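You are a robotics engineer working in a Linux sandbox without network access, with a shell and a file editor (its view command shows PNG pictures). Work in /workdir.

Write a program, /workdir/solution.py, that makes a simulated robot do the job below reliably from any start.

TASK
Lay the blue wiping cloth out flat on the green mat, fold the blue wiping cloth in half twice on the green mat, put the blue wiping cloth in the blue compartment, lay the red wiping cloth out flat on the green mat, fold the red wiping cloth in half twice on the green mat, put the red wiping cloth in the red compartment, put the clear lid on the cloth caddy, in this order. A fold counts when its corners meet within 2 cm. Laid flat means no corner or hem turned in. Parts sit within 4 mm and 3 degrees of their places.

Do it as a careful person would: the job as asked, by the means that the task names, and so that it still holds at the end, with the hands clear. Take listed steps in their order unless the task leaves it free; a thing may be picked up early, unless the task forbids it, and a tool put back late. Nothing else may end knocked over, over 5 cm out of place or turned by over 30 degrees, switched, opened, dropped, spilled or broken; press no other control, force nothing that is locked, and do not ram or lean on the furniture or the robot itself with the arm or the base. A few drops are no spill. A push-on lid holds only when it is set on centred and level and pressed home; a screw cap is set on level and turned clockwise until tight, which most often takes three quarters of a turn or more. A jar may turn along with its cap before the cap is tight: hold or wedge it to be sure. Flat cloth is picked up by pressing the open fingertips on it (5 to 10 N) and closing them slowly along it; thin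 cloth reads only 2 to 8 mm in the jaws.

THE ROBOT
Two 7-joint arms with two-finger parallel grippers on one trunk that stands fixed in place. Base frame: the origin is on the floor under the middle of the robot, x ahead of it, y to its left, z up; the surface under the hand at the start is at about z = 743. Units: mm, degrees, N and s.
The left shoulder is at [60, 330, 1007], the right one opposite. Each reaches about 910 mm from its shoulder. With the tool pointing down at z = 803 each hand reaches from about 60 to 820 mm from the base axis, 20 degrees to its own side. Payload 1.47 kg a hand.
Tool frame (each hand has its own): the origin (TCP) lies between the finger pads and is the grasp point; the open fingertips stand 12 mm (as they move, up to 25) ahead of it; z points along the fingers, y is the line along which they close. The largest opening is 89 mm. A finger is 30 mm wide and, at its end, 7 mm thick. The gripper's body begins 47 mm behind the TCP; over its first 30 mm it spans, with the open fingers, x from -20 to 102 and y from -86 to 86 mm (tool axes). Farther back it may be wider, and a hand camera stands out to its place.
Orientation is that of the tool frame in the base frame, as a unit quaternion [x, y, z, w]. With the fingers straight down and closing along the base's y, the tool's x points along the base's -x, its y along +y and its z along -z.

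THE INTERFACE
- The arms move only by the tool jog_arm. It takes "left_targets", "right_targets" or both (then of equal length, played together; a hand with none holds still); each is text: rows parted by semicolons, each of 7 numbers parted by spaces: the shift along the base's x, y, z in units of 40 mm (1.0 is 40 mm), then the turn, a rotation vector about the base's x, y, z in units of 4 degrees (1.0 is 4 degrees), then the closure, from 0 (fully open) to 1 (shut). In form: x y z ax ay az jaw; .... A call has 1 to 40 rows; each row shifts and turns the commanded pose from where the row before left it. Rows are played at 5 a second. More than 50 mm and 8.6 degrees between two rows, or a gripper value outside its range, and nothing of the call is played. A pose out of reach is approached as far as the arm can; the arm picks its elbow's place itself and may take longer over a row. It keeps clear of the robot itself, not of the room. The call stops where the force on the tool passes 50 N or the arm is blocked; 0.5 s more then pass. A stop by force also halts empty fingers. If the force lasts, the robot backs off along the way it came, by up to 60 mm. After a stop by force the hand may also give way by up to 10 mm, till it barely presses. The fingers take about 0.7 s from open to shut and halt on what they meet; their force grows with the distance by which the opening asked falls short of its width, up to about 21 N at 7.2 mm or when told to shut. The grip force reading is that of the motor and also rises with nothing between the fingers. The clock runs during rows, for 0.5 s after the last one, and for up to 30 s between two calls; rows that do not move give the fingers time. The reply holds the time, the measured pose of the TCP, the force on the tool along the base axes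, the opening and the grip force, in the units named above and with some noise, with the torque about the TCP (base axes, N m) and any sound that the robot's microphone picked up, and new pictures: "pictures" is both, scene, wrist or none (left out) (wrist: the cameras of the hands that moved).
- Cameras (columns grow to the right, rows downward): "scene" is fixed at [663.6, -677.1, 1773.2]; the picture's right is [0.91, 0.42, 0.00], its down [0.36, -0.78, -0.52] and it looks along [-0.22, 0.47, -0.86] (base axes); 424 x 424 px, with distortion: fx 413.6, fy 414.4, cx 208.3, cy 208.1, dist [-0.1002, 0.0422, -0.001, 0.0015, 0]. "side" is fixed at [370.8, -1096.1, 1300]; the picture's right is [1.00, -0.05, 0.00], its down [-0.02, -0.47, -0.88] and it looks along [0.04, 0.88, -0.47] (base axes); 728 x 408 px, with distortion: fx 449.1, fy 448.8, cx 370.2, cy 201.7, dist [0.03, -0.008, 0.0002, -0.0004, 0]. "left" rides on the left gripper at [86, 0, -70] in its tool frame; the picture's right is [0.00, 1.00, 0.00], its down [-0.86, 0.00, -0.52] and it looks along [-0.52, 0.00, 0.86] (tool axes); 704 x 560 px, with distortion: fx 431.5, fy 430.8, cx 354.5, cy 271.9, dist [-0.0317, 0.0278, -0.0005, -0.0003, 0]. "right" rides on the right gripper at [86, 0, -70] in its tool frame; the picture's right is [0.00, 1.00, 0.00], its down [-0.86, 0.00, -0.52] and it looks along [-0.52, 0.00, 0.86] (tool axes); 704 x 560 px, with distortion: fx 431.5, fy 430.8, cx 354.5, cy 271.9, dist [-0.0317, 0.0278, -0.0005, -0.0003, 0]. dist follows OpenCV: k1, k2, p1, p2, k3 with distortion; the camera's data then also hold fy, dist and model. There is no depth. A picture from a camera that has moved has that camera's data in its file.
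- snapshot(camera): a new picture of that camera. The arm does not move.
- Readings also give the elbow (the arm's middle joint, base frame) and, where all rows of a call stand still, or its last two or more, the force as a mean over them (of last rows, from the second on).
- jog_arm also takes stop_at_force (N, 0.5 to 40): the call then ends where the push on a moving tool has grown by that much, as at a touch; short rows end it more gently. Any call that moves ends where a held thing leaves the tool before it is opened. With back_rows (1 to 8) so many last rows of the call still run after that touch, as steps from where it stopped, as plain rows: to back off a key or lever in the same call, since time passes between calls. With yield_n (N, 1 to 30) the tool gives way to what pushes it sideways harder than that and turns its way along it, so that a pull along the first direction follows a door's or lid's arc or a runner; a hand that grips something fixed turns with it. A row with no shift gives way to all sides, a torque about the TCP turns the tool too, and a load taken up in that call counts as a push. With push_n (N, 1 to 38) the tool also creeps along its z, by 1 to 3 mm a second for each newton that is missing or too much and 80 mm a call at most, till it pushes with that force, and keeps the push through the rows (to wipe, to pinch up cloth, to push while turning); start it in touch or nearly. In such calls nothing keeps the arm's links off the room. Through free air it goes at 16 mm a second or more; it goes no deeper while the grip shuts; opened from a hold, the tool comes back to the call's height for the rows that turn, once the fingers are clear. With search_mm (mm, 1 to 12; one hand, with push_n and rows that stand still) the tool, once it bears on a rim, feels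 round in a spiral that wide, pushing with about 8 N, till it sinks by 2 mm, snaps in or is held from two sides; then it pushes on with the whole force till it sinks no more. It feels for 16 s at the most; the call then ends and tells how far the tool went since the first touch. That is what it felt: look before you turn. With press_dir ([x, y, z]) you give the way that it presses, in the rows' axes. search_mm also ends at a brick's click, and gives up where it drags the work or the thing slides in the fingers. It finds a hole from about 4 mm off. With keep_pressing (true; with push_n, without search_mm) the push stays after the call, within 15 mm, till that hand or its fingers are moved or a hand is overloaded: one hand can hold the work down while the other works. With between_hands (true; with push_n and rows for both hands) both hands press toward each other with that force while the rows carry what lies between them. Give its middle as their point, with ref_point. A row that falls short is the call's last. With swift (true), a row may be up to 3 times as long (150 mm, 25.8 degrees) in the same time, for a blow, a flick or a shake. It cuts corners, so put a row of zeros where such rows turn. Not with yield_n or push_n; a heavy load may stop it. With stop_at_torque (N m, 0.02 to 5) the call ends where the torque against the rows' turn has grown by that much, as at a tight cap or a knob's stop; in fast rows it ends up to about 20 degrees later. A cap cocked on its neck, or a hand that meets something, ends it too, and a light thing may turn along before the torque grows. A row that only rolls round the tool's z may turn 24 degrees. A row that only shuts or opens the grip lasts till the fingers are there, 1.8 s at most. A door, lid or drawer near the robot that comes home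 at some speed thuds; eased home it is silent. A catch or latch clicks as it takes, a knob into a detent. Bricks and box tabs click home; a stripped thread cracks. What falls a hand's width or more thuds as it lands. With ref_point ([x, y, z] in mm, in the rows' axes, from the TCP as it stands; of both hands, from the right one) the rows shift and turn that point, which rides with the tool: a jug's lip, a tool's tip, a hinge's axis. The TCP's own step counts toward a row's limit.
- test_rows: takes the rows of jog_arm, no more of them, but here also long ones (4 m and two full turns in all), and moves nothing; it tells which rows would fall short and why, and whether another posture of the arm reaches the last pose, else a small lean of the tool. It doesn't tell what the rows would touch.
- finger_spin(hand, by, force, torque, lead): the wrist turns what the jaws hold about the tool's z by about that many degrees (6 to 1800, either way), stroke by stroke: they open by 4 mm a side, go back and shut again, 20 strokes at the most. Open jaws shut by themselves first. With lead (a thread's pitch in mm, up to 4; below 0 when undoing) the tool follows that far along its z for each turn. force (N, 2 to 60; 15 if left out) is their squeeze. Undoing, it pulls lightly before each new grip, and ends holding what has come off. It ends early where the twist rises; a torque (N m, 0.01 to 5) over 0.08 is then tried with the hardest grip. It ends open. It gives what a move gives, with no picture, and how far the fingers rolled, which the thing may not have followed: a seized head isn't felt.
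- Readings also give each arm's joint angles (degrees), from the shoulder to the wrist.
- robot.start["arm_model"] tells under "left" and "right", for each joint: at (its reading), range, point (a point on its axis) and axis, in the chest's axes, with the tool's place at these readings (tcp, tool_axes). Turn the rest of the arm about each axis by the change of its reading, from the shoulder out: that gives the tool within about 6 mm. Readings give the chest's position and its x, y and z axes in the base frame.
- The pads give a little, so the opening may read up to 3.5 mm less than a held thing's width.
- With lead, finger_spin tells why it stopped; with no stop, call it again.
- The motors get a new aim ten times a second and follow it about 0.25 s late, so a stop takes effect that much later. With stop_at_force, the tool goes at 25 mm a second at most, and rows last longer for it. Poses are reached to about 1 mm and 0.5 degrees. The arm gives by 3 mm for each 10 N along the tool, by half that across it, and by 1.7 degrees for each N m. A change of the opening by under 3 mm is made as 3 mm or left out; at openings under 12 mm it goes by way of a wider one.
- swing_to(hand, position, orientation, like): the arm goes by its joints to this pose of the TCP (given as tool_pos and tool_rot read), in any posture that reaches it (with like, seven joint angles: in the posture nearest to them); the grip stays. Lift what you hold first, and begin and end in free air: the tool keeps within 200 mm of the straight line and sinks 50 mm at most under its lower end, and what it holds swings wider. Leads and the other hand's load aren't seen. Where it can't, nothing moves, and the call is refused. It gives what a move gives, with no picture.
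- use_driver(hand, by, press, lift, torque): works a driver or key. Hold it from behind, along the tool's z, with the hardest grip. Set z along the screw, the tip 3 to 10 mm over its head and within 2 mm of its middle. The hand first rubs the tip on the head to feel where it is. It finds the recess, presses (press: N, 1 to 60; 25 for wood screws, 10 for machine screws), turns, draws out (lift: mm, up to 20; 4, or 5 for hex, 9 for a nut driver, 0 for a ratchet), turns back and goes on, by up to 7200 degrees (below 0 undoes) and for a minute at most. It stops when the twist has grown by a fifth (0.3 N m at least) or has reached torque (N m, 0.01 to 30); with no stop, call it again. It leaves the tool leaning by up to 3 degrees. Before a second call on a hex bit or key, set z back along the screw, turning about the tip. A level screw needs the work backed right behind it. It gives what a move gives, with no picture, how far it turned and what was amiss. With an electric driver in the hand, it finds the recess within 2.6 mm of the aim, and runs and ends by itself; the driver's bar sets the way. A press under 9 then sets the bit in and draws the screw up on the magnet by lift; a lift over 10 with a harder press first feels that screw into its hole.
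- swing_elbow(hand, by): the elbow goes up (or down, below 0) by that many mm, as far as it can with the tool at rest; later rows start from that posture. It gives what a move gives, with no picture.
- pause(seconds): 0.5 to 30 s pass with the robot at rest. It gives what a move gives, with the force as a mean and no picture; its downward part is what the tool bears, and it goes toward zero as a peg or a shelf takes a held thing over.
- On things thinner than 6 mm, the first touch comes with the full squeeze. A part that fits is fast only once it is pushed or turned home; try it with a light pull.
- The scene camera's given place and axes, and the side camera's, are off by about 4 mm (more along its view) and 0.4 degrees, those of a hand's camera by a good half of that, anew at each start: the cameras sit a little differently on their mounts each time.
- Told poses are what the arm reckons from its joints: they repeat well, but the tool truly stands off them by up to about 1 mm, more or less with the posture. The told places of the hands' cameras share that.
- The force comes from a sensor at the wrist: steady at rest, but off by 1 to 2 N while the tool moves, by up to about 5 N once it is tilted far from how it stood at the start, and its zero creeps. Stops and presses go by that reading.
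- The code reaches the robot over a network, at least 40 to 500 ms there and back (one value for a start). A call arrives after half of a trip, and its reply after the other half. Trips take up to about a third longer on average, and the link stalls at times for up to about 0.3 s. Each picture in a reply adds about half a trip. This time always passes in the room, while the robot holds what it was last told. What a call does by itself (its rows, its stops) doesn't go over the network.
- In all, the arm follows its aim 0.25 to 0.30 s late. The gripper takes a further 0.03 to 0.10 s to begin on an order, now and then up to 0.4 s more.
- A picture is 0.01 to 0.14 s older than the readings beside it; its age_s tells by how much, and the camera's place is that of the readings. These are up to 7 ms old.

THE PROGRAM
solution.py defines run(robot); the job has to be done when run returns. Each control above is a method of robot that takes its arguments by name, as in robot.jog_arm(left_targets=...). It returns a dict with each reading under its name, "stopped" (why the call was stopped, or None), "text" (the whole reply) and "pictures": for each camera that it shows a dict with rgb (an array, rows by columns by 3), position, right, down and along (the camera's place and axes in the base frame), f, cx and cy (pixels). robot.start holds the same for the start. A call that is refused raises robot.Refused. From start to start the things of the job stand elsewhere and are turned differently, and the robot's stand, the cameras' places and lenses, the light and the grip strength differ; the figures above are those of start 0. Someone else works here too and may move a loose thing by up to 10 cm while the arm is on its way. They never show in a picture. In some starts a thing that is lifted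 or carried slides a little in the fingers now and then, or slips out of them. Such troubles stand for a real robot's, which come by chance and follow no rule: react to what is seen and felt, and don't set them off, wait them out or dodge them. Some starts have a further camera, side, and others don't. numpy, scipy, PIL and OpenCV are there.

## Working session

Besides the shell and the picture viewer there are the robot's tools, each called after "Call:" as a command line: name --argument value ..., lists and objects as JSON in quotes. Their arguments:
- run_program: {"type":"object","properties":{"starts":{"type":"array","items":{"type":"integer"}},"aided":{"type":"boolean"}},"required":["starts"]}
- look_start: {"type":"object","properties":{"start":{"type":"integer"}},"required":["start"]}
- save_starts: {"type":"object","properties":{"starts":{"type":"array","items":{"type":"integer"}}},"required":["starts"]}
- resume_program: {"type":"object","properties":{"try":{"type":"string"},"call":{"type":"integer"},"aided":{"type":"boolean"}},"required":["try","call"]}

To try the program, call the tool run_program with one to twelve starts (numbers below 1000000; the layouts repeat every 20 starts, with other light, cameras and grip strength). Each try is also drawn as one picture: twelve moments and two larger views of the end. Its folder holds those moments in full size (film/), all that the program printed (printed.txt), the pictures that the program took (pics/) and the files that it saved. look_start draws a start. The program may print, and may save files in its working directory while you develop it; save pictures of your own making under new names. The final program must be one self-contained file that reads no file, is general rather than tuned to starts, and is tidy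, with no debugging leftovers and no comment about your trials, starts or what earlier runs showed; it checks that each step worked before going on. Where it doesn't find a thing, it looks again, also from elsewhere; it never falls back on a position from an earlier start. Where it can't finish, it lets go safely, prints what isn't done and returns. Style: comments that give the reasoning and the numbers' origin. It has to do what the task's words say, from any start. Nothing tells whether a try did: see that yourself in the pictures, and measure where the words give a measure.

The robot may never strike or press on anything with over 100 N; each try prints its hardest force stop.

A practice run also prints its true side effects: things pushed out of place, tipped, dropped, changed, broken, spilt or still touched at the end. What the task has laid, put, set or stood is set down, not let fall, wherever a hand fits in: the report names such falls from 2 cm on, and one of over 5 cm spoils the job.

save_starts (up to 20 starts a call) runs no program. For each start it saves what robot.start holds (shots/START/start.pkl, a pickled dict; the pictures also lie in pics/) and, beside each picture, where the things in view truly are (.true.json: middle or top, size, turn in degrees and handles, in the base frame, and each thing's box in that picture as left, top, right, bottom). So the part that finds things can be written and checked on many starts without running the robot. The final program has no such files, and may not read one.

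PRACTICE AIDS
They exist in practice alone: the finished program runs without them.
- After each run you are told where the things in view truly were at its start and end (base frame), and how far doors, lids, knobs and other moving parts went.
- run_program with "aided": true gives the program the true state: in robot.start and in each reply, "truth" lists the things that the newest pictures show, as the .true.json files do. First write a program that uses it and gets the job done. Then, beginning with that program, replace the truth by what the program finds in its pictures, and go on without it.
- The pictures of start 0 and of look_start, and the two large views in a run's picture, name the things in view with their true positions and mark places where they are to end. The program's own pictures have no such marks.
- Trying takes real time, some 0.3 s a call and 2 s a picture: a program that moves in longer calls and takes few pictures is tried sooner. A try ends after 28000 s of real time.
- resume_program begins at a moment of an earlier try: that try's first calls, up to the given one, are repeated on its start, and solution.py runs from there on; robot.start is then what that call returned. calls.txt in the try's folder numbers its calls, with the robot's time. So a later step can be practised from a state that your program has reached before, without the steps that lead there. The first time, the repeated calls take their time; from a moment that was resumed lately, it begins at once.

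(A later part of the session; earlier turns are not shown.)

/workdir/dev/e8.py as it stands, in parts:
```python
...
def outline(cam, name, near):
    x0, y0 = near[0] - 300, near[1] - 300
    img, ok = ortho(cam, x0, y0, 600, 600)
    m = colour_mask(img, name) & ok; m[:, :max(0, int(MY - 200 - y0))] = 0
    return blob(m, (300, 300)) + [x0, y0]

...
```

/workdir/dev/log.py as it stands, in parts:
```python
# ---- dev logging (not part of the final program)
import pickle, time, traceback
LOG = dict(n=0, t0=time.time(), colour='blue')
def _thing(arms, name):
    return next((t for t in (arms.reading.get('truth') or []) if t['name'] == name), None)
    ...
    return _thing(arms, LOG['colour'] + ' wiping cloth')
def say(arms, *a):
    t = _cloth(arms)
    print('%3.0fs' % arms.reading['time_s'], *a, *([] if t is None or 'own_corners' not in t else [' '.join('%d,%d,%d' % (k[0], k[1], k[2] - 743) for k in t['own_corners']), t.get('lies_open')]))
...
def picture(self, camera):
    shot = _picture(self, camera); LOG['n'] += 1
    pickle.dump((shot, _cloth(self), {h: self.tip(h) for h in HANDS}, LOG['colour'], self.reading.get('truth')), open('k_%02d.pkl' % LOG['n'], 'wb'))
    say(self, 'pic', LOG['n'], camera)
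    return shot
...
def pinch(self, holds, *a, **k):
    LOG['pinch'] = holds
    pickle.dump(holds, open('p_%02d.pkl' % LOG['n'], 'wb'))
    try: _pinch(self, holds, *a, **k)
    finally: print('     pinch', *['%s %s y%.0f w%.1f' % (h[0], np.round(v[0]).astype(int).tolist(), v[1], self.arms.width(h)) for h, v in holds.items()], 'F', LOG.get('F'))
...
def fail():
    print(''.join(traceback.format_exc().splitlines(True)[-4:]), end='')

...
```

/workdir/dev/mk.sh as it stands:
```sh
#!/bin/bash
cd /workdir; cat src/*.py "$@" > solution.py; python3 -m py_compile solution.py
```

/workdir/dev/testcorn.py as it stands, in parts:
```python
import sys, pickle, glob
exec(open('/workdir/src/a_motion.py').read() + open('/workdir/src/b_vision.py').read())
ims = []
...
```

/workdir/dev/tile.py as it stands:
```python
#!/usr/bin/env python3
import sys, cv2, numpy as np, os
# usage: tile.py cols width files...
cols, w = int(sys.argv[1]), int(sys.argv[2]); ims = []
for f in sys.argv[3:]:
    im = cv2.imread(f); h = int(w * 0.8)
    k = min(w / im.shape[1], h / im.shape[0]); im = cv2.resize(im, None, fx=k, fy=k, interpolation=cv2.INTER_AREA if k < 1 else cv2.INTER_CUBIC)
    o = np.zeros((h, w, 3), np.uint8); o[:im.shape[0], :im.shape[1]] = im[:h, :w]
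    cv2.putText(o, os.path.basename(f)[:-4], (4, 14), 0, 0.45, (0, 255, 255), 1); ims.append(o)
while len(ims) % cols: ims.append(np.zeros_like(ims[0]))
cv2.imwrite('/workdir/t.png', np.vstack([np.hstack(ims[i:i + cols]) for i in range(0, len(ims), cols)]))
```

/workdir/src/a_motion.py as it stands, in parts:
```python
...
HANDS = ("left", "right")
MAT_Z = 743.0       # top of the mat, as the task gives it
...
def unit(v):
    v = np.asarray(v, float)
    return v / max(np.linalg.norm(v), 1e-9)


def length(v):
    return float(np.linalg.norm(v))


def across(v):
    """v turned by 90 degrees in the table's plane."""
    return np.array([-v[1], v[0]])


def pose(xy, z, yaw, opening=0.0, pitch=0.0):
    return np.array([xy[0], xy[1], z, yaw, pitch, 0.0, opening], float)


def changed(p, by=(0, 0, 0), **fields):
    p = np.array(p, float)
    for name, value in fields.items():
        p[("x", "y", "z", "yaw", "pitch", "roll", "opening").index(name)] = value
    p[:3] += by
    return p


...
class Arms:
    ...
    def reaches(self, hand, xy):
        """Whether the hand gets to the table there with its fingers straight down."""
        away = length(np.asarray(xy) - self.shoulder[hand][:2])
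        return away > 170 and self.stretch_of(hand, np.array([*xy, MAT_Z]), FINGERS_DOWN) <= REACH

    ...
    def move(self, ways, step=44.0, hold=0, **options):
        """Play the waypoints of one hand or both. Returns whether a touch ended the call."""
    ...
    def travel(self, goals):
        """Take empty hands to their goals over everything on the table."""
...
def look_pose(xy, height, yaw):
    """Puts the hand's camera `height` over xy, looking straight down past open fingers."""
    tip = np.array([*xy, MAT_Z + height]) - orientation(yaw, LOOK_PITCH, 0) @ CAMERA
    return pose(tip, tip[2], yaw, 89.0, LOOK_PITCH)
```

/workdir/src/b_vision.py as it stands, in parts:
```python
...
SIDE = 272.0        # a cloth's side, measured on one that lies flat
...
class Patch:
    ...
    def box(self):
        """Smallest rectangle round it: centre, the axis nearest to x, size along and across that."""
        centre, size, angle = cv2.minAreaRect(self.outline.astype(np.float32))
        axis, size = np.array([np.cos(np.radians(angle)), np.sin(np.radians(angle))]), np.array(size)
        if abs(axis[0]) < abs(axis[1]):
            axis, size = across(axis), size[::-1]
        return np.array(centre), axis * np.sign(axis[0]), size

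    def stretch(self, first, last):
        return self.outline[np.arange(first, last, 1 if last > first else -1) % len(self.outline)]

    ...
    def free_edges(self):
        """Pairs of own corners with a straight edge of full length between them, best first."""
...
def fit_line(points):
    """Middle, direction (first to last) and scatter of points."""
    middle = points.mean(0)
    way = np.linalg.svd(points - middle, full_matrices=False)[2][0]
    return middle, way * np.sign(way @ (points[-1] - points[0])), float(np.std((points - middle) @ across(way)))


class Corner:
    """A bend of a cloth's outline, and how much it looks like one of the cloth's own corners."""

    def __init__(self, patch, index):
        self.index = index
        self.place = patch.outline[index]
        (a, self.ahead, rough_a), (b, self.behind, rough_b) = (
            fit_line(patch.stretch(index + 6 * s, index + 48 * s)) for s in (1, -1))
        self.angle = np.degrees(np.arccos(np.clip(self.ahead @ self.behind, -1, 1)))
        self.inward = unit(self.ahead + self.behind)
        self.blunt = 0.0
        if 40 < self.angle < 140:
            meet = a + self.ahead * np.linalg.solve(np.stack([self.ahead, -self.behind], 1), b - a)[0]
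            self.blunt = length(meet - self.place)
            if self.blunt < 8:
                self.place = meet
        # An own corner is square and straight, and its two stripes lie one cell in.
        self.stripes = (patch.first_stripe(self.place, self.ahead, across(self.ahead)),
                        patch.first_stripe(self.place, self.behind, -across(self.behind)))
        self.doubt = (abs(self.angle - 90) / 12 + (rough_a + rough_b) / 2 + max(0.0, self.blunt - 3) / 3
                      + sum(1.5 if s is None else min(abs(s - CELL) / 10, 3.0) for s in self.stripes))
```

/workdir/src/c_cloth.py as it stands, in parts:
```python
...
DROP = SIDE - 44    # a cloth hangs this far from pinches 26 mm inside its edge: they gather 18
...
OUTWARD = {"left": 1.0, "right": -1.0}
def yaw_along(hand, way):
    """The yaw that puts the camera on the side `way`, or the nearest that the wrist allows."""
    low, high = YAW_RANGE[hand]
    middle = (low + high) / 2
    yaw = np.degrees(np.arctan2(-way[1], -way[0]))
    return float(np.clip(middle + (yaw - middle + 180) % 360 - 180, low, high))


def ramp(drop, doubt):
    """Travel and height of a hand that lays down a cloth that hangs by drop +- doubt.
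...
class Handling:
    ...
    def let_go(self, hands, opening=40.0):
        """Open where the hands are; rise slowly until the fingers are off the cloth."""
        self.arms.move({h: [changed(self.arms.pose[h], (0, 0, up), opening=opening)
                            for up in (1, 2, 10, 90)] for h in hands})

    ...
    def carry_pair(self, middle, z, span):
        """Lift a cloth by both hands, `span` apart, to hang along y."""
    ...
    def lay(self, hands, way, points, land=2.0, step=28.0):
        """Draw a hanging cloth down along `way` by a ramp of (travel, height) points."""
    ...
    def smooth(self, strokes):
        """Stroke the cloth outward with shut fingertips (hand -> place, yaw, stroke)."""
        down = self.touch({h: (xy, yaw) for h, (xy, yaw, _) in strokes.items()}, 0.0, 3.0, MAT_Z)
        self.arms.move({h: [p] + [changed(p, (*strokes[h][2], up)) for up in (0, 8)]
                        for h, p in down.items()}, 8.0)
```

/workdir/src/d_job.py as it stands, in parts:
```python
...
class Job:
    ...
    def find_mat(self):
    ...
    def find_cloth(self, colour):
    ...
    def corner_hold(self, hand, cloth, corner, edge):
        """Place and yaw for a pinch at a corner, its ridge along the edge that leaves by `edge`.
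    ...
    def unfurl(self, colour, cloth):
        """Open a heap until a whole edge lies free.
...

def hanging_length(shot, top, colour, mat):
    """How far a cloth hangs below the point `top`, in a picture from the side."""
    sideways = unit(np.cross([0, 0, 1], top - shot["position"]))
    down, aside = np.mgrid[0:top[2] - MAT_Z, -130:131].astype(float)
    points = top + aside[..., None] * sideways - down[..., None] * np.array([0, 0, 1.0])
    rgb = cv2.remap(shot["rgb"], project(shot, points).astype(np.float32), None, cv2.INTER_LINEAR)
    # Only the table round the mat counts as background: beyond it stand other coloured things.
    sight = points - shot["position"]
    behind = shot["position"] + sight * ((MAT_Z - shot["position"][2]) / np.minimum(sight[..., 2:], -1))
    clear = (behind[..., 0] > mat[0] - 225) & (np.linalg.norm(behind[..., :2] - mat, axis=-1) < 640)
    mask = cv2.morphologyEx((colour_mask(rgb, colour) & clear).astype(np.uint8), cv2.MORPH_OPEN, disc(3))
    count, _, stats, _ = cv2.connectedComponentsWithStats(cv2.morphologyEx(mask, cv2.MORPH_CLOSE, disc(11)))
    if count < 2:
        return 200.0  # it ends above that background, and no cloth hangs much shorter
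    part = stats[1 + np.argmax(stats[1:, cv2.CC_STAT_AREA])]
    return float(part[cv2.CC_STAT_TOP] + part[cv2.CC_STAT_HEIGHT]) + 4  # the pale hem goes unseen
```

View /workdir/t.png

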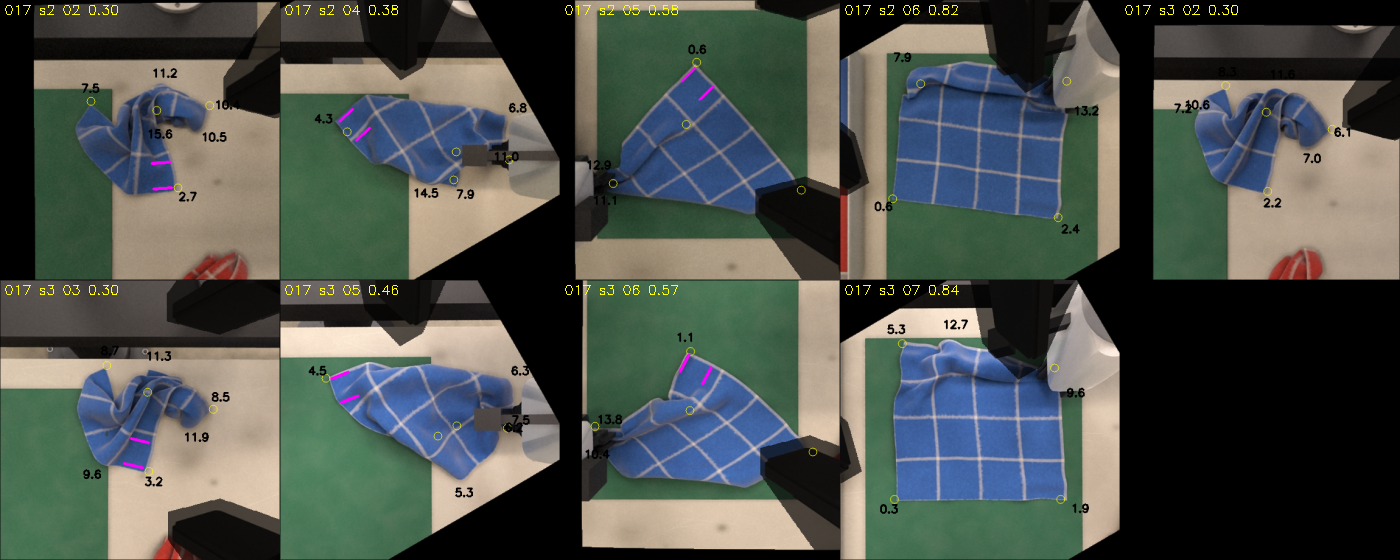

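```bash
cd /workdir
python3 - <<'EOF'
s = open('src/d_job.py').read()
j = s.index('\n\ndef hanging_length')
s = s[:j] + '''
    def lay_by_edge(self, cloth):
        """Take a free edge by both corners and lay the cloth down anew; the rest falls open.

        Returns the side (1 far, -1 near) on which that edge ends up, or None if no edge will do.
        """
        arms, hands = self.arms, self.hands
        for a, b in cloth.free_edges():
            # The cloth has to trail on the side that it lies on now, or the held hem turns over.
            way = 1 if b.place[1] > a.place[1] else -1
            right, left = (a, b)[::way]
            edge = unit(right.place - left.place)
            holds = {"left": self.corner_hold("left", cloth, left, edge),
                     "right": self.corner_hold("right", cloth, right, -edge)}
            if edge[1] < -0.7 and all(arms.reaches(h, holds[h][0]) for h in HANDS):
                hands.pinch(holds, press=5.0)
                points = ramp(DROP, 14)
                hands.carry_pair(self.middle + [(115 - points[-1][0]) * way, 0], MAT_Z + points[0][1],
                                 length(holds["left"][0] - holds["right"][0]) - 1)
                hands.lay(HANDS, (way, 0), points, step=24.0)
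                hands.let_go(HANDS)
                return way
        return None

    def smooth_edge(self, cloth, way):
        """Stroke out the ridges that the pinches have left at both ends of an edge."""
        centre, axis, size = cloth.box()
        strokes = {}
        for hand in HANDS:
            out, side = way * axis, OUTWARD[hand] * across(axis)
            reach_out, reach_side = (cloth.outline - centre) @ out, (cloth.outline - centre) @ side
            wide = reach_side[reach_out > size[0] / 2 - 45].max()
            far = np.median(reach_out[(reach_out > 60) & (abs(reach_side - wide + 18) < 10)])
            strokes[hand] = (centre + (far - 9) * out + (wide - 18) * side,
                             yaw_along(hand, -across(axis)), 20 * out + 4 * side)
        self.hands.smooth(strokes)

    # ---- folding

    def fold_first(self, cloth):
        """Lift the cloth along its middle line, so that the halves hang together, and lay it down."""
        hands = self.hands
        ends = cloth.square()
        left, right = (ends[0] + ends[1]) / 2, (ends[2] + ends[3]) / 2
        line = unit(right - left)
        hands.pinch({"left": (left + 22 * line, yaw_along("left", line)),
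                     "right": (right - 22 * line, yaw_along("right", line))}, 45.0, 7.0)
        points = ramp(SIDE / 2 - 16, 12)
        hands.carry_pair(self.middle + [72 - points[-1][0], 0], MAT_Z + points[0][1], length(right - left) - 46)
        hands.lay(HANDS, (1, 0), points, land=4.0, step=20.0)
        hands.let_go(HANDS)

    def fold_second(self, cloth):
        """The same across the strip; it is narrow and stiff enough for one hand."""
        arms, hands = self.arms, self.hands
        ends = cloth.square()
        line = unit(ends[1] + ends[2] - ends[0] - ends[3])
        hands.pinch({"right": (ends.mean(0), yaw_along("right", line))}, 60.0, 10.0)
        points = ramp(SIDE / 2 - 20, 16)
        start = pose(self.middle + [0, points[-1][0] - 112], MAT_Z + points[0][1], -180.0)
        arms.move({"right": [changed(arms.pose["right"], z=start[2]), start]}, 26.0, hold=2)
        hands.lay(["right"], (0, -1), points, land=6.0, step=20.0)
        hands.let_go(["right"])
''' + s[j:]
open('src/d_job.py', 'w').write(s)
s = open('src/b_vision.py').read()
s = s.replace('''    def stretch(self, first''', '''    def square(self):
        """Corners of a four-sided patch, where its sides meet: near left, far left, far right, near right."""
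        centre, axis, size = self.box()
        local = (self.outline - centre) @ np.stack([axis, across(axis)], 1) / (size / 2)
        sides = []
        for k, sign in ((0, -1), (1, 1), (0, 1), (1, -1)):
            points = self.outline[(sign * local[:, k] > 0.6) & (abs(local[:, 1 - k]) < 0.8)]
            sides.append(fit_line(points)[:2] if len(points) > 10 else
                         (centre + sign * size[k] / 2 * (axis, across(axis))[k], (across(axis), axis)[k]))
        return np.array([crossing(*sides[k], *sides[(k + 1) % 4]) for k in range(4)])

    def stretch(self, first''')
s = s.replace('''class Corner:''', '''def crossing(a, way_a, b, way_b):
    return a + way_a * np.linalg.lstsq(np.stack([way_a, -way_b], 1), b - a, rcond=None)[0][0]


class Corner:''')
s = s.replace("meet = a + self.ahead * np.linalg.solve(np.stack([self.ahead, -self.behind], 1), b - a)[0]", "meet = crossing(a, self.ahead, b, self.behind)")
open('src/b_vision.py', 'w').write(s)
s = open('dev/log.py').read()
s += '''
def shape(tag, cloth):
    q = cloth.square()
    print('     %s box %s area %.3f short %s' % (tag, cloth.box()[2].round(), cloth.area / SIDE ** 2, [int(np.linalg.norm(cloth.outline - k, axis=1).min()) for k in q]))
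'''
open('dev/log.py', 'w').write(s)
EOF
cat > dev/t1.py <<'EOF'

def run(robot):
    job = Job(robot); c = 'blue'
    try:
        job.find_mat()
        cloth = job.unfurl(c, job.find_cloth(c))
        if not cloth.free_edges(): cloth = job.unfurl(c, job.find_cloth(c))
        way = job.lay_by_edge(cloth)
        cloth = job.find_cloth(c); shape('laid', cloth)
        job.smooth_edge(cloth, way)
        cloth = job.find_cloth(c); shape('smoothed', cloth)
        job.fold_first(cloth)
        cloth = job.find_cloth(c); shape('fold1', cloth)
        job.fold_second(cloth)
        cloth = job.find_cloth(c); shape('fold2', cloth)
    except Exception:
        fail()
    print('real %.0f' % (time.time() - LOG['t0']))
EOF
sed -i 's/^def say(arms, \*a):/def say(arms, *a):/' dev/log.py
dev/mk.sh dev/log.py dev/t1.py
```

```text
(no output)
```

Call:
run_program --starts '[0,1,4,5,6,7]' --aided true

```text
start 0: the program ran to its end; ended at 153 s after 67 calls; force stops 0; side effects: none; picture: runs/018_start0/film.png
truly, at the start (base frame, mm): blue wiping cloth middle [359.0, 297.0, 758.0], its own corners [[318.0, 390.0, 741.0], [330.0, 300.0, 741.0], [330.0, 194.0, 744.0], [427.0, 345.0, 742.0]], 29% lying open; green mat top [439.0, 45.0, 743.0], turned -90.0 degrees; blue compartment top [343.0, -260.0, 744.0], turned -90.0 degrees; red wiping cloth middle [624.0, 358.0, 760.0], its own corners [[542.0, 401.0, 756.0], [606.0, 356.0, 743.0], [594.0, 309.0, 741.0], [680.0, 435.0, 741.0]], 25% lying open; red compartment top [524.0, -260.0, 744.0], turned -90.0 degrees; clear lid middle [522.0, -513.0, 758.0], turned -87.0 degrees; cloth caddy middle [434.0, -260.0, 765.0], turned -90.0 degrees
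truly, at the end (base frame, mm): blue wiping cloth middle [417.0, -23.0, 751.0], its own corners [[339.0, 46.0, 744.0], [331.0, 1.0, 748.0], [350.0, 25.0, 744.0], [377.0, 58.0, 748.0]], 28% lying open; green mat top [439.0, 45.0, 743.0], turned -90.0 degrees; blue compartment top [343.0, -260.0, 744.0], turned -90.0 degrees; red wiping cloth middle [624.0, 358.0, 760.0], its own corners [[542.0, 401.0, 756.0], [606.0, 356.0, 743.0], [594.0, 309.0, 741.0], [680.0, 435.0, 741.0]], 25% lying open; red compartment top [524.0, -260.0, 744.0], turned -90.0 degrees; clear lid middle [522.0, -513.0, 758.0], turned -87.0 degrees; cloth caddy middle [434.0, -260.0, 765.0], turned -90.0 degrees
clock 00:50:40
  4s pic 1 right 318,390,-2 330,300,-2 330,194,1 427,345,-1 0.29
  7s pic 2 left 318,390,-2 330,300,-2 330,194,1 427,345,-1 0.29
     pinch l [409, 316] y104 w2.8 F [(5.9, 742.0)]
 17s pic 3 right 518,106,169 404,98,64 466,83,149 460,109,356 0.18
 29s pic 4 right 352,252,-2 294,56,4 395,208,1 378,340,0 0.43
     pinch r [294, 83] y-271 w2.8 F [(4.7, 745.9)]
span 296
 51s pic 5 left 351,52,5 524,-117,0 501,-15,1 570,205,3 0.65
     pinch l [384, 56] y134 w2.8 F [(2.4, 744.7)]
span 232
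 72s pic 6 right 300,172,1 294,-93,1 428,-142,-2 505,123,3 0.69
     pinch l [479, 114] y74 w2.3 r [412, -116] y-286 w2.8 F [(4.5, 744.0), (4.9, 744.6)]
 98s pic 7 right 311,153,1 338,-121,1 596,-90,1 559,183,2 0.94
     laid box [271. 288.] area 1.011 short [1, 5, 6, 6]
112s pic 8 right 313,152,1 344,-120,1 614,-88,1 578,188,1 0.99
     smoothed box [281. 287.] area 1.058 short [7, 3, 2, 6]
     pinch l [453, 148] y96 w2.8 r [479, -86] y-264 w2.8 F [(4.2, 743.6), (4.6, 744.3)]
134s pic 9 right 364,175,1 363,-99,1 372,-90,1 401,186,5 0.51
     fold1 box [153. 294.] area 0.556 short [12, 9, 3, 12]
     pinch r [435, 40] y-178 w3.2 F [(7.6, 742.2)]
153s pic 10 right 339,46,1 331,1,5 350,25,1 377,58,5 0.28
     fold2 box [166. 164.] area 0.315 short [8, 1, 9, 3]
real 828

start 1: the program ran to its end; ended at 159 s after 67 calls; force stops 0; side effects: none; picture: runs/018_start1/film.png
truly, at the start (base frame, mm): blue wiping cloth middle [406.0, 331.0, 759.0], its own corners [[426.0, 430.0, 741.0], [394.0, 341.0, 741.0], [334.0, 267.0, 741.0], [490.0, 344.0, 743.0]], 27% lying open; green mat top [489.0, 45.0, 743.0], turned -90.0 degrees; blue compartment top [393.0, -260.0, 744.0], turned -90.0 degrees; red wiping cloth middle [675.0, 355.0, 761.0], its own corners [[596.0, 407.0, 753.0], [653.0, 348.0, 742.0], [639.0, 307.0, 741.0], [724.0, 436.0, 741.0]], 23% lying open; red compartment top [574.0, -260.0, 744.0], turned -90.0 degrees; clear lid middle [556.0, -461.0, 758.0], turned -90.0 degrees; cloth caddy middle [484.0, -260.0, 765.0], turned -90.0 degrees
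truly, at the end (base frame, mm): blue wiping cloth middle [466.0, -13.0, 753.0], its own corners [[431.0, 66.0, 759.0], [399.0, -9.0, 744.0], [397.0, 13.0, 744.0], [397.0, 50.0, 751.0]], 28% lying open; green mat top [489.0, 45.0, 743.0], turned -90.0 degrees; blue compartment top [393.0, -260.0, 744.0], turned -90.0 degrees; red wiping cloth middle [675.0, 355.0, 761.0], its own corners [[596.0, 407.0, 753.0], [653.0, 348.0, 742.0], [639.0, 307.0, 741.0], [724.0, 436.0, 741.0]], 23% lying open; red compartment top [574.0, -260.0, 744.0], turned -90.0 degrees; clear lid middle [556.0, -461.0, 758.0], turned -90.0 degrees; cloth caddy middle [484.0, -260.0, 765.0], turned -90.0 degrees
clock 00:50:47
  5s pic 1 right 426,430,-2 394,341,-2 334,267,-2 490,344,0 0.27
  8s pic 2 left 426,430,-2 394,341,-2 334,267,-2 490,344,0 0.27
     pinch l [461, 322] y85 w2.8 F [(5.4, 742.5)]
 18s pic 3 right 532,86,159 453,76,74 518,37,161 501,111,350 0.14
 30s pic 4 right 429,212,2 373,87,1 399,180,8 404,345,-2 0.32
     pinch r [364, 105] y-250 w2.4 F [(3.8, 745.2)]
span 284
 53s pic 5 left 403,47,1 588,-116,1 458,16,1 583,198,1 0.45
     pinch l [434, 52] y140 w2.8 F [(2.7, 744.9)]
span 227
 75s pic 6 right 344,172,1 315,-88,1 528,-120,1 555,150,1 0.78
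     pinch l [528, 140] y84 w2.4 r [505, -99] y-276 w2.4 F [(3.9, 744.7), (3.5, 744.4)]
100s pic 7 right 415,202,1 366,-66,7 586,-109,1 614,163,1 0.78
     laid box [234. 287.] area 0.842 short [3, 5, 7, 6]
116s pic 8 right 420,207,1 366,-62,11 606,-114,1 632,163,1 0.86
     smoothed box [256. 288.] area 0.921 short [3, 4, 9, 4]
     pinch l [523, 163] y81 w2.4 r [485, -70] y-279 w2.4 F [(3.1, 743.9), (3.7, 743.4)]
140s pic 9 right 443,187,1 421,-83,4 422,-117,2 389,159,2 0.53
     fold1 box [155. 305.] area 0.574 short [7, 12, 8, 5]
     pinch r [472, 36] y-170 w4.0 F [(5.6, 741.4)]
159s pic 10 right 431,66,16 399,-9,1 397,13,1 397,50,8 0.28
     fold2 box [161. 165.] area 0.312 short [10, 7, 9, 16]
real 851

start 4: the program ran to its end; ended at 61 s after 27 calls; force stops 0; side effects: none; picture: runs/018_start4/film.png
truly, at the start (base frame, mm): blue wiping cloth middle [440.0, 383.0, 759.0], its own corners [[444.0, 487.0, 741.0], [427.0, 390.0, 741.0], [369.0, 328.0, 743.0], [533.0, 374.0, 741.0]], 27% lying open; green mat top [539.0, 145.0, 743.0], turned -90.0 degrees; blue compartment top [443.0, -160.0, 744.0], turned -90.0 degrees; red wiping cloth middle [751.0, 495.0, 757.0], its own corners [[664.0, 463.0, 755.0], [734.0, 455.0, 741.0], [844.0, 410.0, 741.0], [742.0, 634.0, 741.0]], 35% lying open; red compartment top [624.0, -160.0, 744.0], turned -90.0 degrees; clear lid middle [584.0, -417.0, 758.0], turned -86.0 degrees; cloth caddy middle [534.0, -160.0, 765.0], turned -90.0 degrees
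truly, at the end (base frame, mm): blue wiping cloth middle [631.0, 173.0, 754.0], its own corners [[583.0, 280.0, 744.0], [595.0, 251.0, 744.0], [605.0, -4.0, 744.0], [599.0, 189.0, 744.0]], 35% lying open; green mat top [539.0, 145.0, 743.0], turned -90.0 degrees; blue compartment top [443.0, -160.0, 744.0], turned -90.0 degrees; red wiping cloth middle [751.0, 495.0, 757.0], its own corners [[664.0, 463.0, 755.0], [734.0, 455.0, 741.0], [844.0, 410.0, 741.0], [742.0, 634.0, 741.0]], 35% lying open; red compartment top [624.0, -160.0, 744.0], turned -90.0 degrees; clear lid middle [584.0, -417.0, 758.0], turned -86.0 degrees; cloth caddy middle [534.0, -160.0, 765.0], turned -90.0 degrees
clock 00:50:54
  4s pic 1 right 444,487,-2 427,390,-2 369,328,0 533,374,-2 0.27
  8s pic 2 left 444,487,-2 427,390,-2 369,328,0 533,374,-2 0.27
     pinch l [426, 433] y51 w7.4 F [(7.3, 742.6)]
 19s pic 3 right 519,225,354 556,204,306 480,128,169 576,201,246 0.14
 31s pic 4 right 430,384,-2 434,362,-2 389,128,1 463,293,1 0.37
     pinch r [410, 153] y-258 w2.7 F [(2.6, 744.7)]
span 219
 53s pic 5 left 583,280,1 596,251,1 612,2,1 599,189,1 0.31
 60s pic 6 right 583,280,1 595,251,1 605,-4,1 599,189,1 0.35
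     pinch l [626, 20] y103 w39.8 F [(2.6, 744.7)]
    ~~~~~~~~~^^^^^^^^^^^^^^^^^^^
  File "solution.py", line 199, in move
    raise Trouble("the hands would touch each other")
<run_path>.Trouble: the hands would touch each other
real 457

start 5: the program ran to its end; ended at 169 s after 67 calls; force stops 0; side effects: none; picture: runs/018_start5/film.png
truly, at the start (base frame, mm): blue wiping cloth middle [346.0, 195.0, 759.0], its own corners [[327.0, 291.0, 742.0], [310.0, 200.0, 741.0], [291.0, 136.0, 754.0], [440.0, 225.0, 741.0]], 27% lying open; green mat top [439.0, -55.0, 743.0], turned -90.0 degrees; blue compartment top [343.0, -360.0, 744.0], turned -90.0 degrees; red wiping cloth middle [567.0, 252.0, 757.0], its own corners [[482.0, 272.0, 756.0], [549.0, 259.0, 741.0], [542.0, 180.0, 754.0], [548.0, 350.0, 741.0]], 28% lying open; red compartment top [524.0, -360.0, 744.0], turned -90.0 degrees; clear lid middle [407.0, -617.0, 758.0], turned -91.0 degrees; cloth caddy middle [434.0, -360.0, 765.0], turned -90.0 degrees
truly, at the end (base frame, mm): blue wiping cloth middle [413.0, -113.0, 753.0], its own corners [[375.0, -38.0, 744.0], [370.0, -62.0, 744.0], [316.0, -64.0, 746.0], [419.0, -39.0, 744.0]], 26% lying open; green mat top [439.0, -55.0, 743.0], turned -90.0 degrees; blue compartment top [343.0, -360.0, 744.0], turned -90.0 degrees; red wiping cloth middle [567.0, 252.0, 757.0], its own corners [[482.0, 272.0, 756.0], [549.0, 259.0, 741.0], [542.0, 180.0, 754.0], [548.0, 350.0, 741.0]], 28% lying open; red compartment top [524.0, -360.0, 744.0], turned -90.0 degrees; clear lid middle [407.0, -617.0, 758.0], turned -91.0 degrees; cloth caddy middle [434.0, -360.0, 765.0], turned -90.0 degrees
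clock 00:50:51
  6s pic 1 right 327,291,-1 310,200,-2 291,136,11 440,225,-2 0.27
 10s pic 2 left 327,291,-1 310,200,-2 291,136,11 440,225,-2 0.27
     pinch l [410, 139] y96 w2.9 F [(7.1, 743.7)]
 21s pic 3 right 431,8,170 408,37,131 386,-74,274 494,25,335 0.15
 32s pic 4 right 328,-41,1 242,-84,8 308,-5,11 390,170,-1 0.3
     pinch r [259, -41] y-285 w2.9 F [(4.7, 745.2)]
span 201
 57s pic 5 left 342,-20,3 508,-190,19 566,-78,1 481,150,-2 0.52
     pinch l [376, -15] y135 w2.5 F [(4.0, 744.9)]
span 215
 81s pic 6 right 294,81,1 264,-188,1 468,-213,2 510,57,5 0.77
     pinch l [484, 43] y81 w2.1 r [447, -194] y-279 w2.5 F [(4.8, 745.1), (2.9, 744.8)]
108s pic 7 right 315,66,1 357,-204,1 549,-178,3 547,91,2 0.78
     laid box [239. 289.] area 0.835 short [5, 13, 5, 9]
123s pic 8 right 322,52,1 379,-215,1 570,-180,3 566,93,3 0.81
     smoothed box [252. 289.] area 0.863 short [5, 13, 5, 8]
     pinch l [444, 57] y97 w2.5 r [473, -175] y-263 w2.9 F [(5.3, 743.8), (3.9, 743.5)]
148s pic 9 right 404,91,3 394,-182,1 371,-171,1 437,98,1 0.47
     fold1 box [146. 292.] area 0.493 short [1, 7, 2, 4]
     pinch r [446, -48] y-180 w3.6 F [(5.5, 741.7)]
169s pic 10 right 375,-38,1 370,-62,1 316,-64,3 419,-39,1 0.26
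     fold2 box [177. 153.] area 0.288 short [33, 1, 12, 6]
real 897

start 6: the program ran to its end; ended at 74 s after 28 calls; force stops 0; side effects: wiper blue is still touched; picture: runs/018_start6/film.png
truly, at the start (base frame, mm): blue wiping cloth middle [380.0, 222.0, 761.0], its own corners [[375.0, 323.0, 742.0], [357.0, 235.0, 741.0], [310.0, 164.0, 744.0], [489.0, 216.0, 741.0]], 28% lying open; green mat top [489.0, -5.0, 743.0], turned -90.0 degrees; blue compartment top [393.0, -310.0, 744.0], turned -90.0 degrees; red wiping cloth middle [665.0, 290.0, 759.0], its own corners [[588.0, 335.0, 760.0], [605.0, 293.0, 741.0], [630.0, 219.0, 745.0], [706.0, 367.0, 741.0]], 24% lying open; red compartment top [574.0, -310.0, 744.0], turned -90.0 degrees; clear lid middle [481.0, -561.0, 758.0], turned -88.0 degrees; cloth caddy middle [484.0, -310.0, 765.0], turned -90.0 degrees
truly, at the end (base frame, mm): blue wiping cloth middle [718.0, -13.0, 912.0], its own corners [[719.0, 104.0, 972.0], [722.0, -118.0, 975.0], [673.0, -132.0, 849.0], [784.0, 51.0, 773.0]], 14% lying open; green mat top [489.0, -5.0, 743.0], turned -90.0 degrees; blue compartment top [393.0, -310.0, 744.0], turned -90.0 degrees; red wiping cloth middle [665.0, 290.0, 759.0], its own corners [[588.0, 335.0, 760.0], [605.0, 293.0, 741.0], [630.0, 219.0, 745.0], [706.0, 367.0, 741.0]], 24% lying open; red compartment top [574.0, -310.0, 744.0], turned -90.0 degrees; clear lid middle [481.0, -561.0, 758.0], turned -88.0 degrees; cloth caddy middle [484.0, -310.0, 765.0], turned -90.0 degrees
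clock 00:50:54
  4s pic 1 right 375,323,-1 357,235,-2 310,164,1 489,216,-2 0.28
  8s pic 2 left 375,323,-1 357,235,-2 310,164,1 489,216,-2 0.28
     pinch l [456, 198] y79 w2.3 F [(5.0, 741.9)]
 19s pic 3 right 501,125,164 448,-8,75 526,-15,188 512,56,363 0.14
 32s pic 4 right 401,243,-2 369,11,5 446,171,-2 424,289,6 0.33
     pinch r [355, 51] y-298 w3.3 F [(6.7, 745.5)]
span 293
 57s pic 5 left 453,-23,2 585,-174,2 554,-29,1 577,161,1 0.38
     pinch l [484, -24] y235 w2.6 F [(2.1, 744.6)]
span 182
               ^^^^^^^^^^^^^^^^^^^^^^
  File "solution.py", line 199, in move
    raise Trouble("the hands would touch each other")
<run_path>.Trouble: the hands would touch each other
real 462

start 7: the program ran to its end; ended at 205 s after 88 calls; force stops 0; side effects: none; picture: runs/018_start7/film.png
truly, at the start (base frame, mm): blue wiping cloth middle [336.0, 349.0, 760.0], its own corners [[332.0, 459.0, 741.0], [321.0, 357.0, 741.0], [281.0, 287.0, 741.0], [446.0, 354.0, 743.0]], 29% lying open; green mat top [439.0, 45.0, 743.0], turned -90.0 degrees; blue compartment top [343.0, -260.0, 744.0], turned -90.0 degrees; red wiping cloth middle [640.0, 343.0, 760.0], its own corners [[547.0, 361.0, 747.0], [606.0, 327.0, 741.0], [631.0, 277.0, 756.0], [641.0, 456.0, 741.0]], 26% lying open; red compartment top [524.0, -260.0, 744.0], turned -90.0 degrees; clear lid middle [463.0, -496.0, 758.0], turned -100.0 degrees; cloth caddy middle [434.0, -260.0, 765.0], turned -90.0 degrees
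truly, at the end (base frame, mm): blue wiping cloth middle [422.0, -17.0, 751.0], its own corners [[343.0, 55.0, 745.0], [363.0, 51.0, 749.0], [390.0, 64.0, 745.0], [338.0, -9.0, 744.0]], 28% lying open; green mat top [439.0, 45.0, 743.0], turned -90.0 degrees; blue compartment top [343.0, -260.0, 744.0], turned -90.0 degrees; red wiping cloth middle [640.0, 343.0, 760.0], its own corners [[547.0, 361.0, 747.0], [606.0, 327.0, 741.0], [631.0, 277.0, 756.0], [641.0, 456.0, 741.0]], 26% lying open; red compartment top [524.0, -260.0, 744.0], turned -90.0 degrees; clear lid middle [463.0, -496.0, 758.0], turned -100.0 degrees; cloth caddy middle [434.0, -260.0, 765.0], turned -90.0 degrees
clock 00:50:53
  5s pic 1 right 332,459,-2 321,357,-2 281,287,-2 446,354,0 0.29
 10s pic 2 left 332,459,-2 321,357,-2 281,287,-2 446,354,0 0.29
 11s pic 3 left 332,459,-2 321,357,-2 281,287,-2 446,354,0 0.29
     pinch l [417, 336] y82 w3.3 F [(7.9, 742.0)]
 22s pic 4 right 471,136,147 430,41,78 481,49,186 451,105,367 0.14
 33s pic 5 right 359,249,-2 315,102,2 395,268,-2 362,352,1 0.33
     pinch r [288, 109] y-300 w2.3 F [(5.0, 745.3)]
span 294
 56s pic 6 left 390,38,15 551,-135,1 442,27,1 535,194,1 0.37
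     pinch l [423, 38] y129 w2.6 F [(1.9, 745.1)]
span 209
 79s pic 7 right 295,161,1 323,-87,3 440,-38,4 503,157,1 0.7
     pinch r [483, 132] y-180 w2.6 F [(3.4, 744.2)]
span 208
101s pic 8 left 545,156,2 324,106,2 316,-103,1 537,-86,1 0.74
     pinch l [335, -78] y182 w2.6 F [(5.6, 744.8)]
span 208
124s pic 9 right 524,-107,1 512,165,1 296,154,1 336,-80,1 0.75
     pinch l [486, 142] y93 w2.6 r [497, -92] y-267 w2.6 F [(6.3, 744.7), (3.1, 744.4)]
150s pic 10 right 541,-98,1 545,170,5 350,206,1 303,-63,1 0.8
     laid box [243. 278.] area 0.835 short [14, 1, 3, 4]
163s pic 11 right 563,-106,3 566,167,3 374,219,1 305,-45,1 0.87
     smoothed box [269. 280.] area 0.905 short [13, 5, 8, 4]
     pinch l [473, 169] y81 w2.6 r [437, -59] y-279 w2.6 F [(6.1, 744.0), (4.0, 743.3)]
186s pic 12 right 372,-113,1 351,161,3 384,182,1 376,-88,6 0.5
     fold1 box [148. 298.] area 0.529 short [10, 13, 1, 14]
     pinch r [427, 36] y-168 w4.0 F [(5.6, 741.2)]
205s pic 13 right 343,55,2 363,51,6 390,64,2 338,-9,1 0.28
     fold2 box [166. 157.] area 0.307 short [8, 10, 8, 5]
real 1139
```

```bash
cd /workdir
python3 - <<'EOF'
s = open('dev/log.py').read()
s = s.replace("import pickle, time, traceback\n", "import pickle, time, traceback, builtins\ndef print(*a, **k):\n    with open('log.txt', 'a') as f: builtins.print(*a, **k, file=f)\n")
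open('dev/log.py', 'w').write(s)
EOF
R=190 PLAIN=1 python3 dev/show.py 5 300 runs/018_start0/k_{06,07,08,09,10}.pkl runs/018_start1/k_{06,07,08,09,10}.pkl runs/018_start7/k_{09,10,11,12,13}.pkl
```

```text
(no output)
```

View /workdir/t.png

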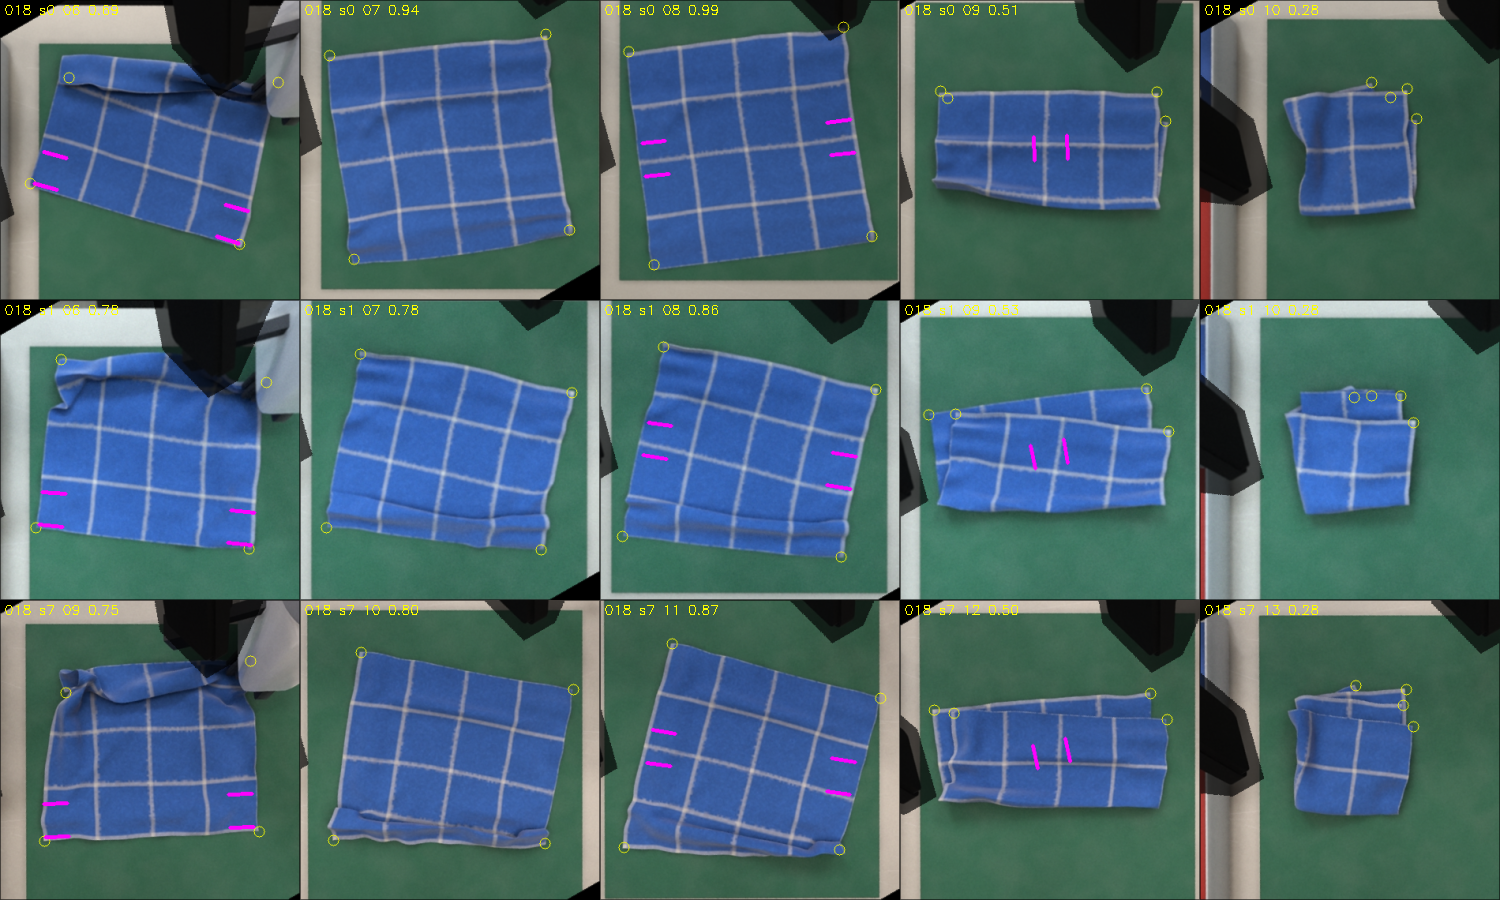

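```bash
cd /workdir; ls runs/018_start1/film runs/018_start7/film | head -40 | tr '\n' ' '; sed -n 36,48p runs/018_start1/calls.txt | tr '\n' ';'; sed -n 28,40p runs/018_start1/times.txt | tr '\n' ';'
```

```text
runs/018_start1/film: 00_0s.png 01_14s.png 02_26s.png 03_42s.png 04_56s.png 05_69s.png 06_88s.png 07_100s.png 08_113s.png 09_129s.png 10_147s.png 11_159s.png  runs/018_start7/film: 00_0s.png 01_17s.png 02_30s.png 03_53s.png 04_65s.png 05_87s.png 06_99s.png 07_121s.png 08_138s.png 09_163s.png 10_182s.png 11_205s.png 36 82.9 s jog_arm;37 85.5 s jog_arm;38 88.3 s jog_arm;39 93.9 s jog_arm;40 95.7 s jog_arm;41 97.5 s jog_arm;42 100.3 s jog_arm;43 100.4 s snapshot;44 105.1 s jog_arm;45 107.1 s jog_arm;46 109.5 s jog_arm;47 111.5 s jog_arm;48 113.5 s jog_arm;jog_arm 76.5 sim 1.9 real 8.6 ;jog_arm 81.7 sim 5.2 real 9.3 ;jog_arm 82.9 sim 1.2 real 5.2 ;jog_arm 85.5 sim 2.6 real 12.9 ;jog_arm 88.3 sim 2.8 real 19.8 ;jog_arm 93.9 sim 5.6 real 39.1 ;jog_arm 95.7 sim 1.8 real 8.7 ;jog_arm 97.5 sim 1.8 real 2.2 ;jog_arm 100.3 sim 2.8 real 3.5 ;jog_arm 105.1 sim 4.8 real 7.3 ;jog_arm 107.1 sim 2.0 real 8.8 ;jog_arm 109.5 sim 2.4 real 12.3 ;jog_arm 111.5 sim 2.0 real 3.7 ;
```

```bash
cd /workdir; python3 -c "
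import cv2
for f in ['runs/018_start1/film/06_88s.png','runs/018_start7/film/08_138s.png']: print(cv2.imread(f).shape)"; python3 dev/tile.py 2 560 runs/018_start1/film/06_88s.png runs/018_start7/film/08_138s.png
```

```text
(400, 640, 3)
(400, 640, 3)
```

View /workdir/t.png

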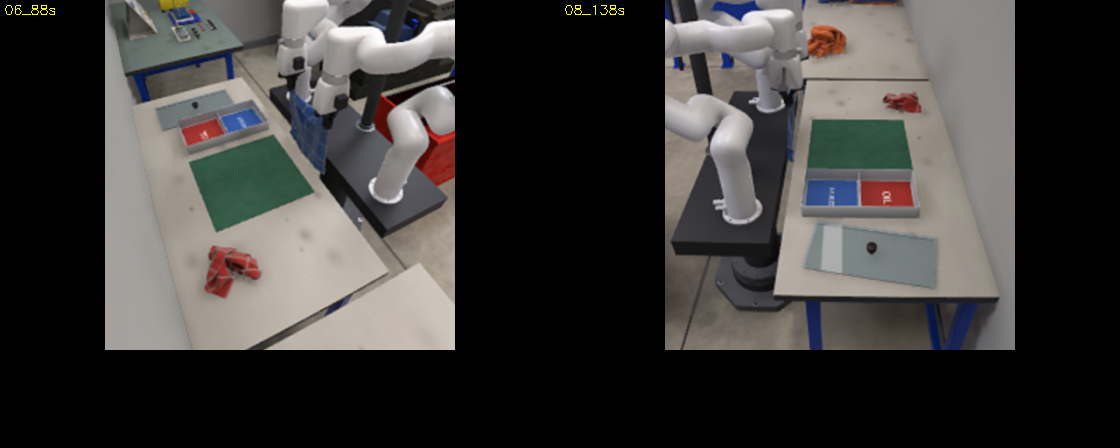

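```bash
cd /workdir
cat > dev/t3.py <<'EOF'

def run(robot):
    job = Job(robot); job.find_mat()
    lid = np.array(_thing(job.arms, 'clear lid')['centre'][:2]) if _thing(job.arms, 'clear lid') else job.mat + [30, -540]
    job.arms.travel({'right': look_pose(job.mat + [-5, -305], 400, -90)}); job.arms.picture('right')
    job.arms.travel({'right': look_pose(lid, 400, -90)}); job.arms.picture('right')
    job.arms.travel({'right': pose(lid, 790, -90, 60)}); job.arms.picture('right')
    job.arms.travel({'right': pose(lid + [0, -150], 800, -90, 89, 70)}); job.arms.picture('right')
EOF
dev/mk.sh dev/log.py dev/t3.py
```

```text
(no output)
```

Call:
run_program --starts '[7]' --aided true

```text
start 7: the program ran to its end; ended at 17 s after 11 calls; force stops 0; side effects: none; picture: runs/019_start7/film.png
truly, at the start (base frame, mm): blue wiping cloth middle [336.0, 349.0, 760.0], its own corners [[332.0, 459.0, 741.0], [321.0, 357.0, 741.0], [281.0, 287.0, 741.0], [446.0, 354.0, 743.0]], 29% lying open; green mat top [439.0, 45.0, 743.0], turned -90.0 degrees; blue compartment top [343.0, -260.0, 744.0], turned -90.0 degrees; red wiping cloth middle [640.0, 343.0, 760.0], its own corners [[547.0, 361.0, 747.0], [606.0, 327.0, 741.0], [631.0, 277.0, 756.0], [641.0, 456.0, 741.0]], 26% lying open; red compartment top [524.0, -260.0, 744.0], turned -90.0 degrees; clear lid middle [463.0, -496.0, 758.0], turned -100.0 degrees; cloth caddy middle [434.0, -260.0, 765.0], turned -90.0 degrees
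truly, at the end (base frame, mm): blue wiping cloth middle [336.0, 349.0, 760.0], its own corners [[332.0, 459.0, 741.0], [321.0, 357.0, 741.0], [281.0, 287.0, 741.0], [446.0, 354.0, 743.0]], 29% lying open; green mat top [439.0, 45.0, 743.0], turned -90.0 degrees; blue compartment top [343.0, -260.0, 744.0], turned -90.0 degrees; red wiping cloth middle [640.0, 343.0, 760.0], its own corners [[547.0, 361.0, 747.0], [606.0, 327.0, 741.0], [631.0, 277.0, 756.0], [641.0, 456.0, 741.0]], 26% lying open; red compartment top [524.0, -260.0, 744.0], turned -90.0 degrees; clear lid middle [463.0, -496.0, 758.0], turned -100.0 degrees; cloth caddy middle [434.0, -260.0, 765.0], turned -90.0 degrees
```

```bash
cd /workdir; python3 dev/tile.py 2 640 $(ls runs/019_start7/pics/*right.png | tail -4)
```

```text
(no output)
```

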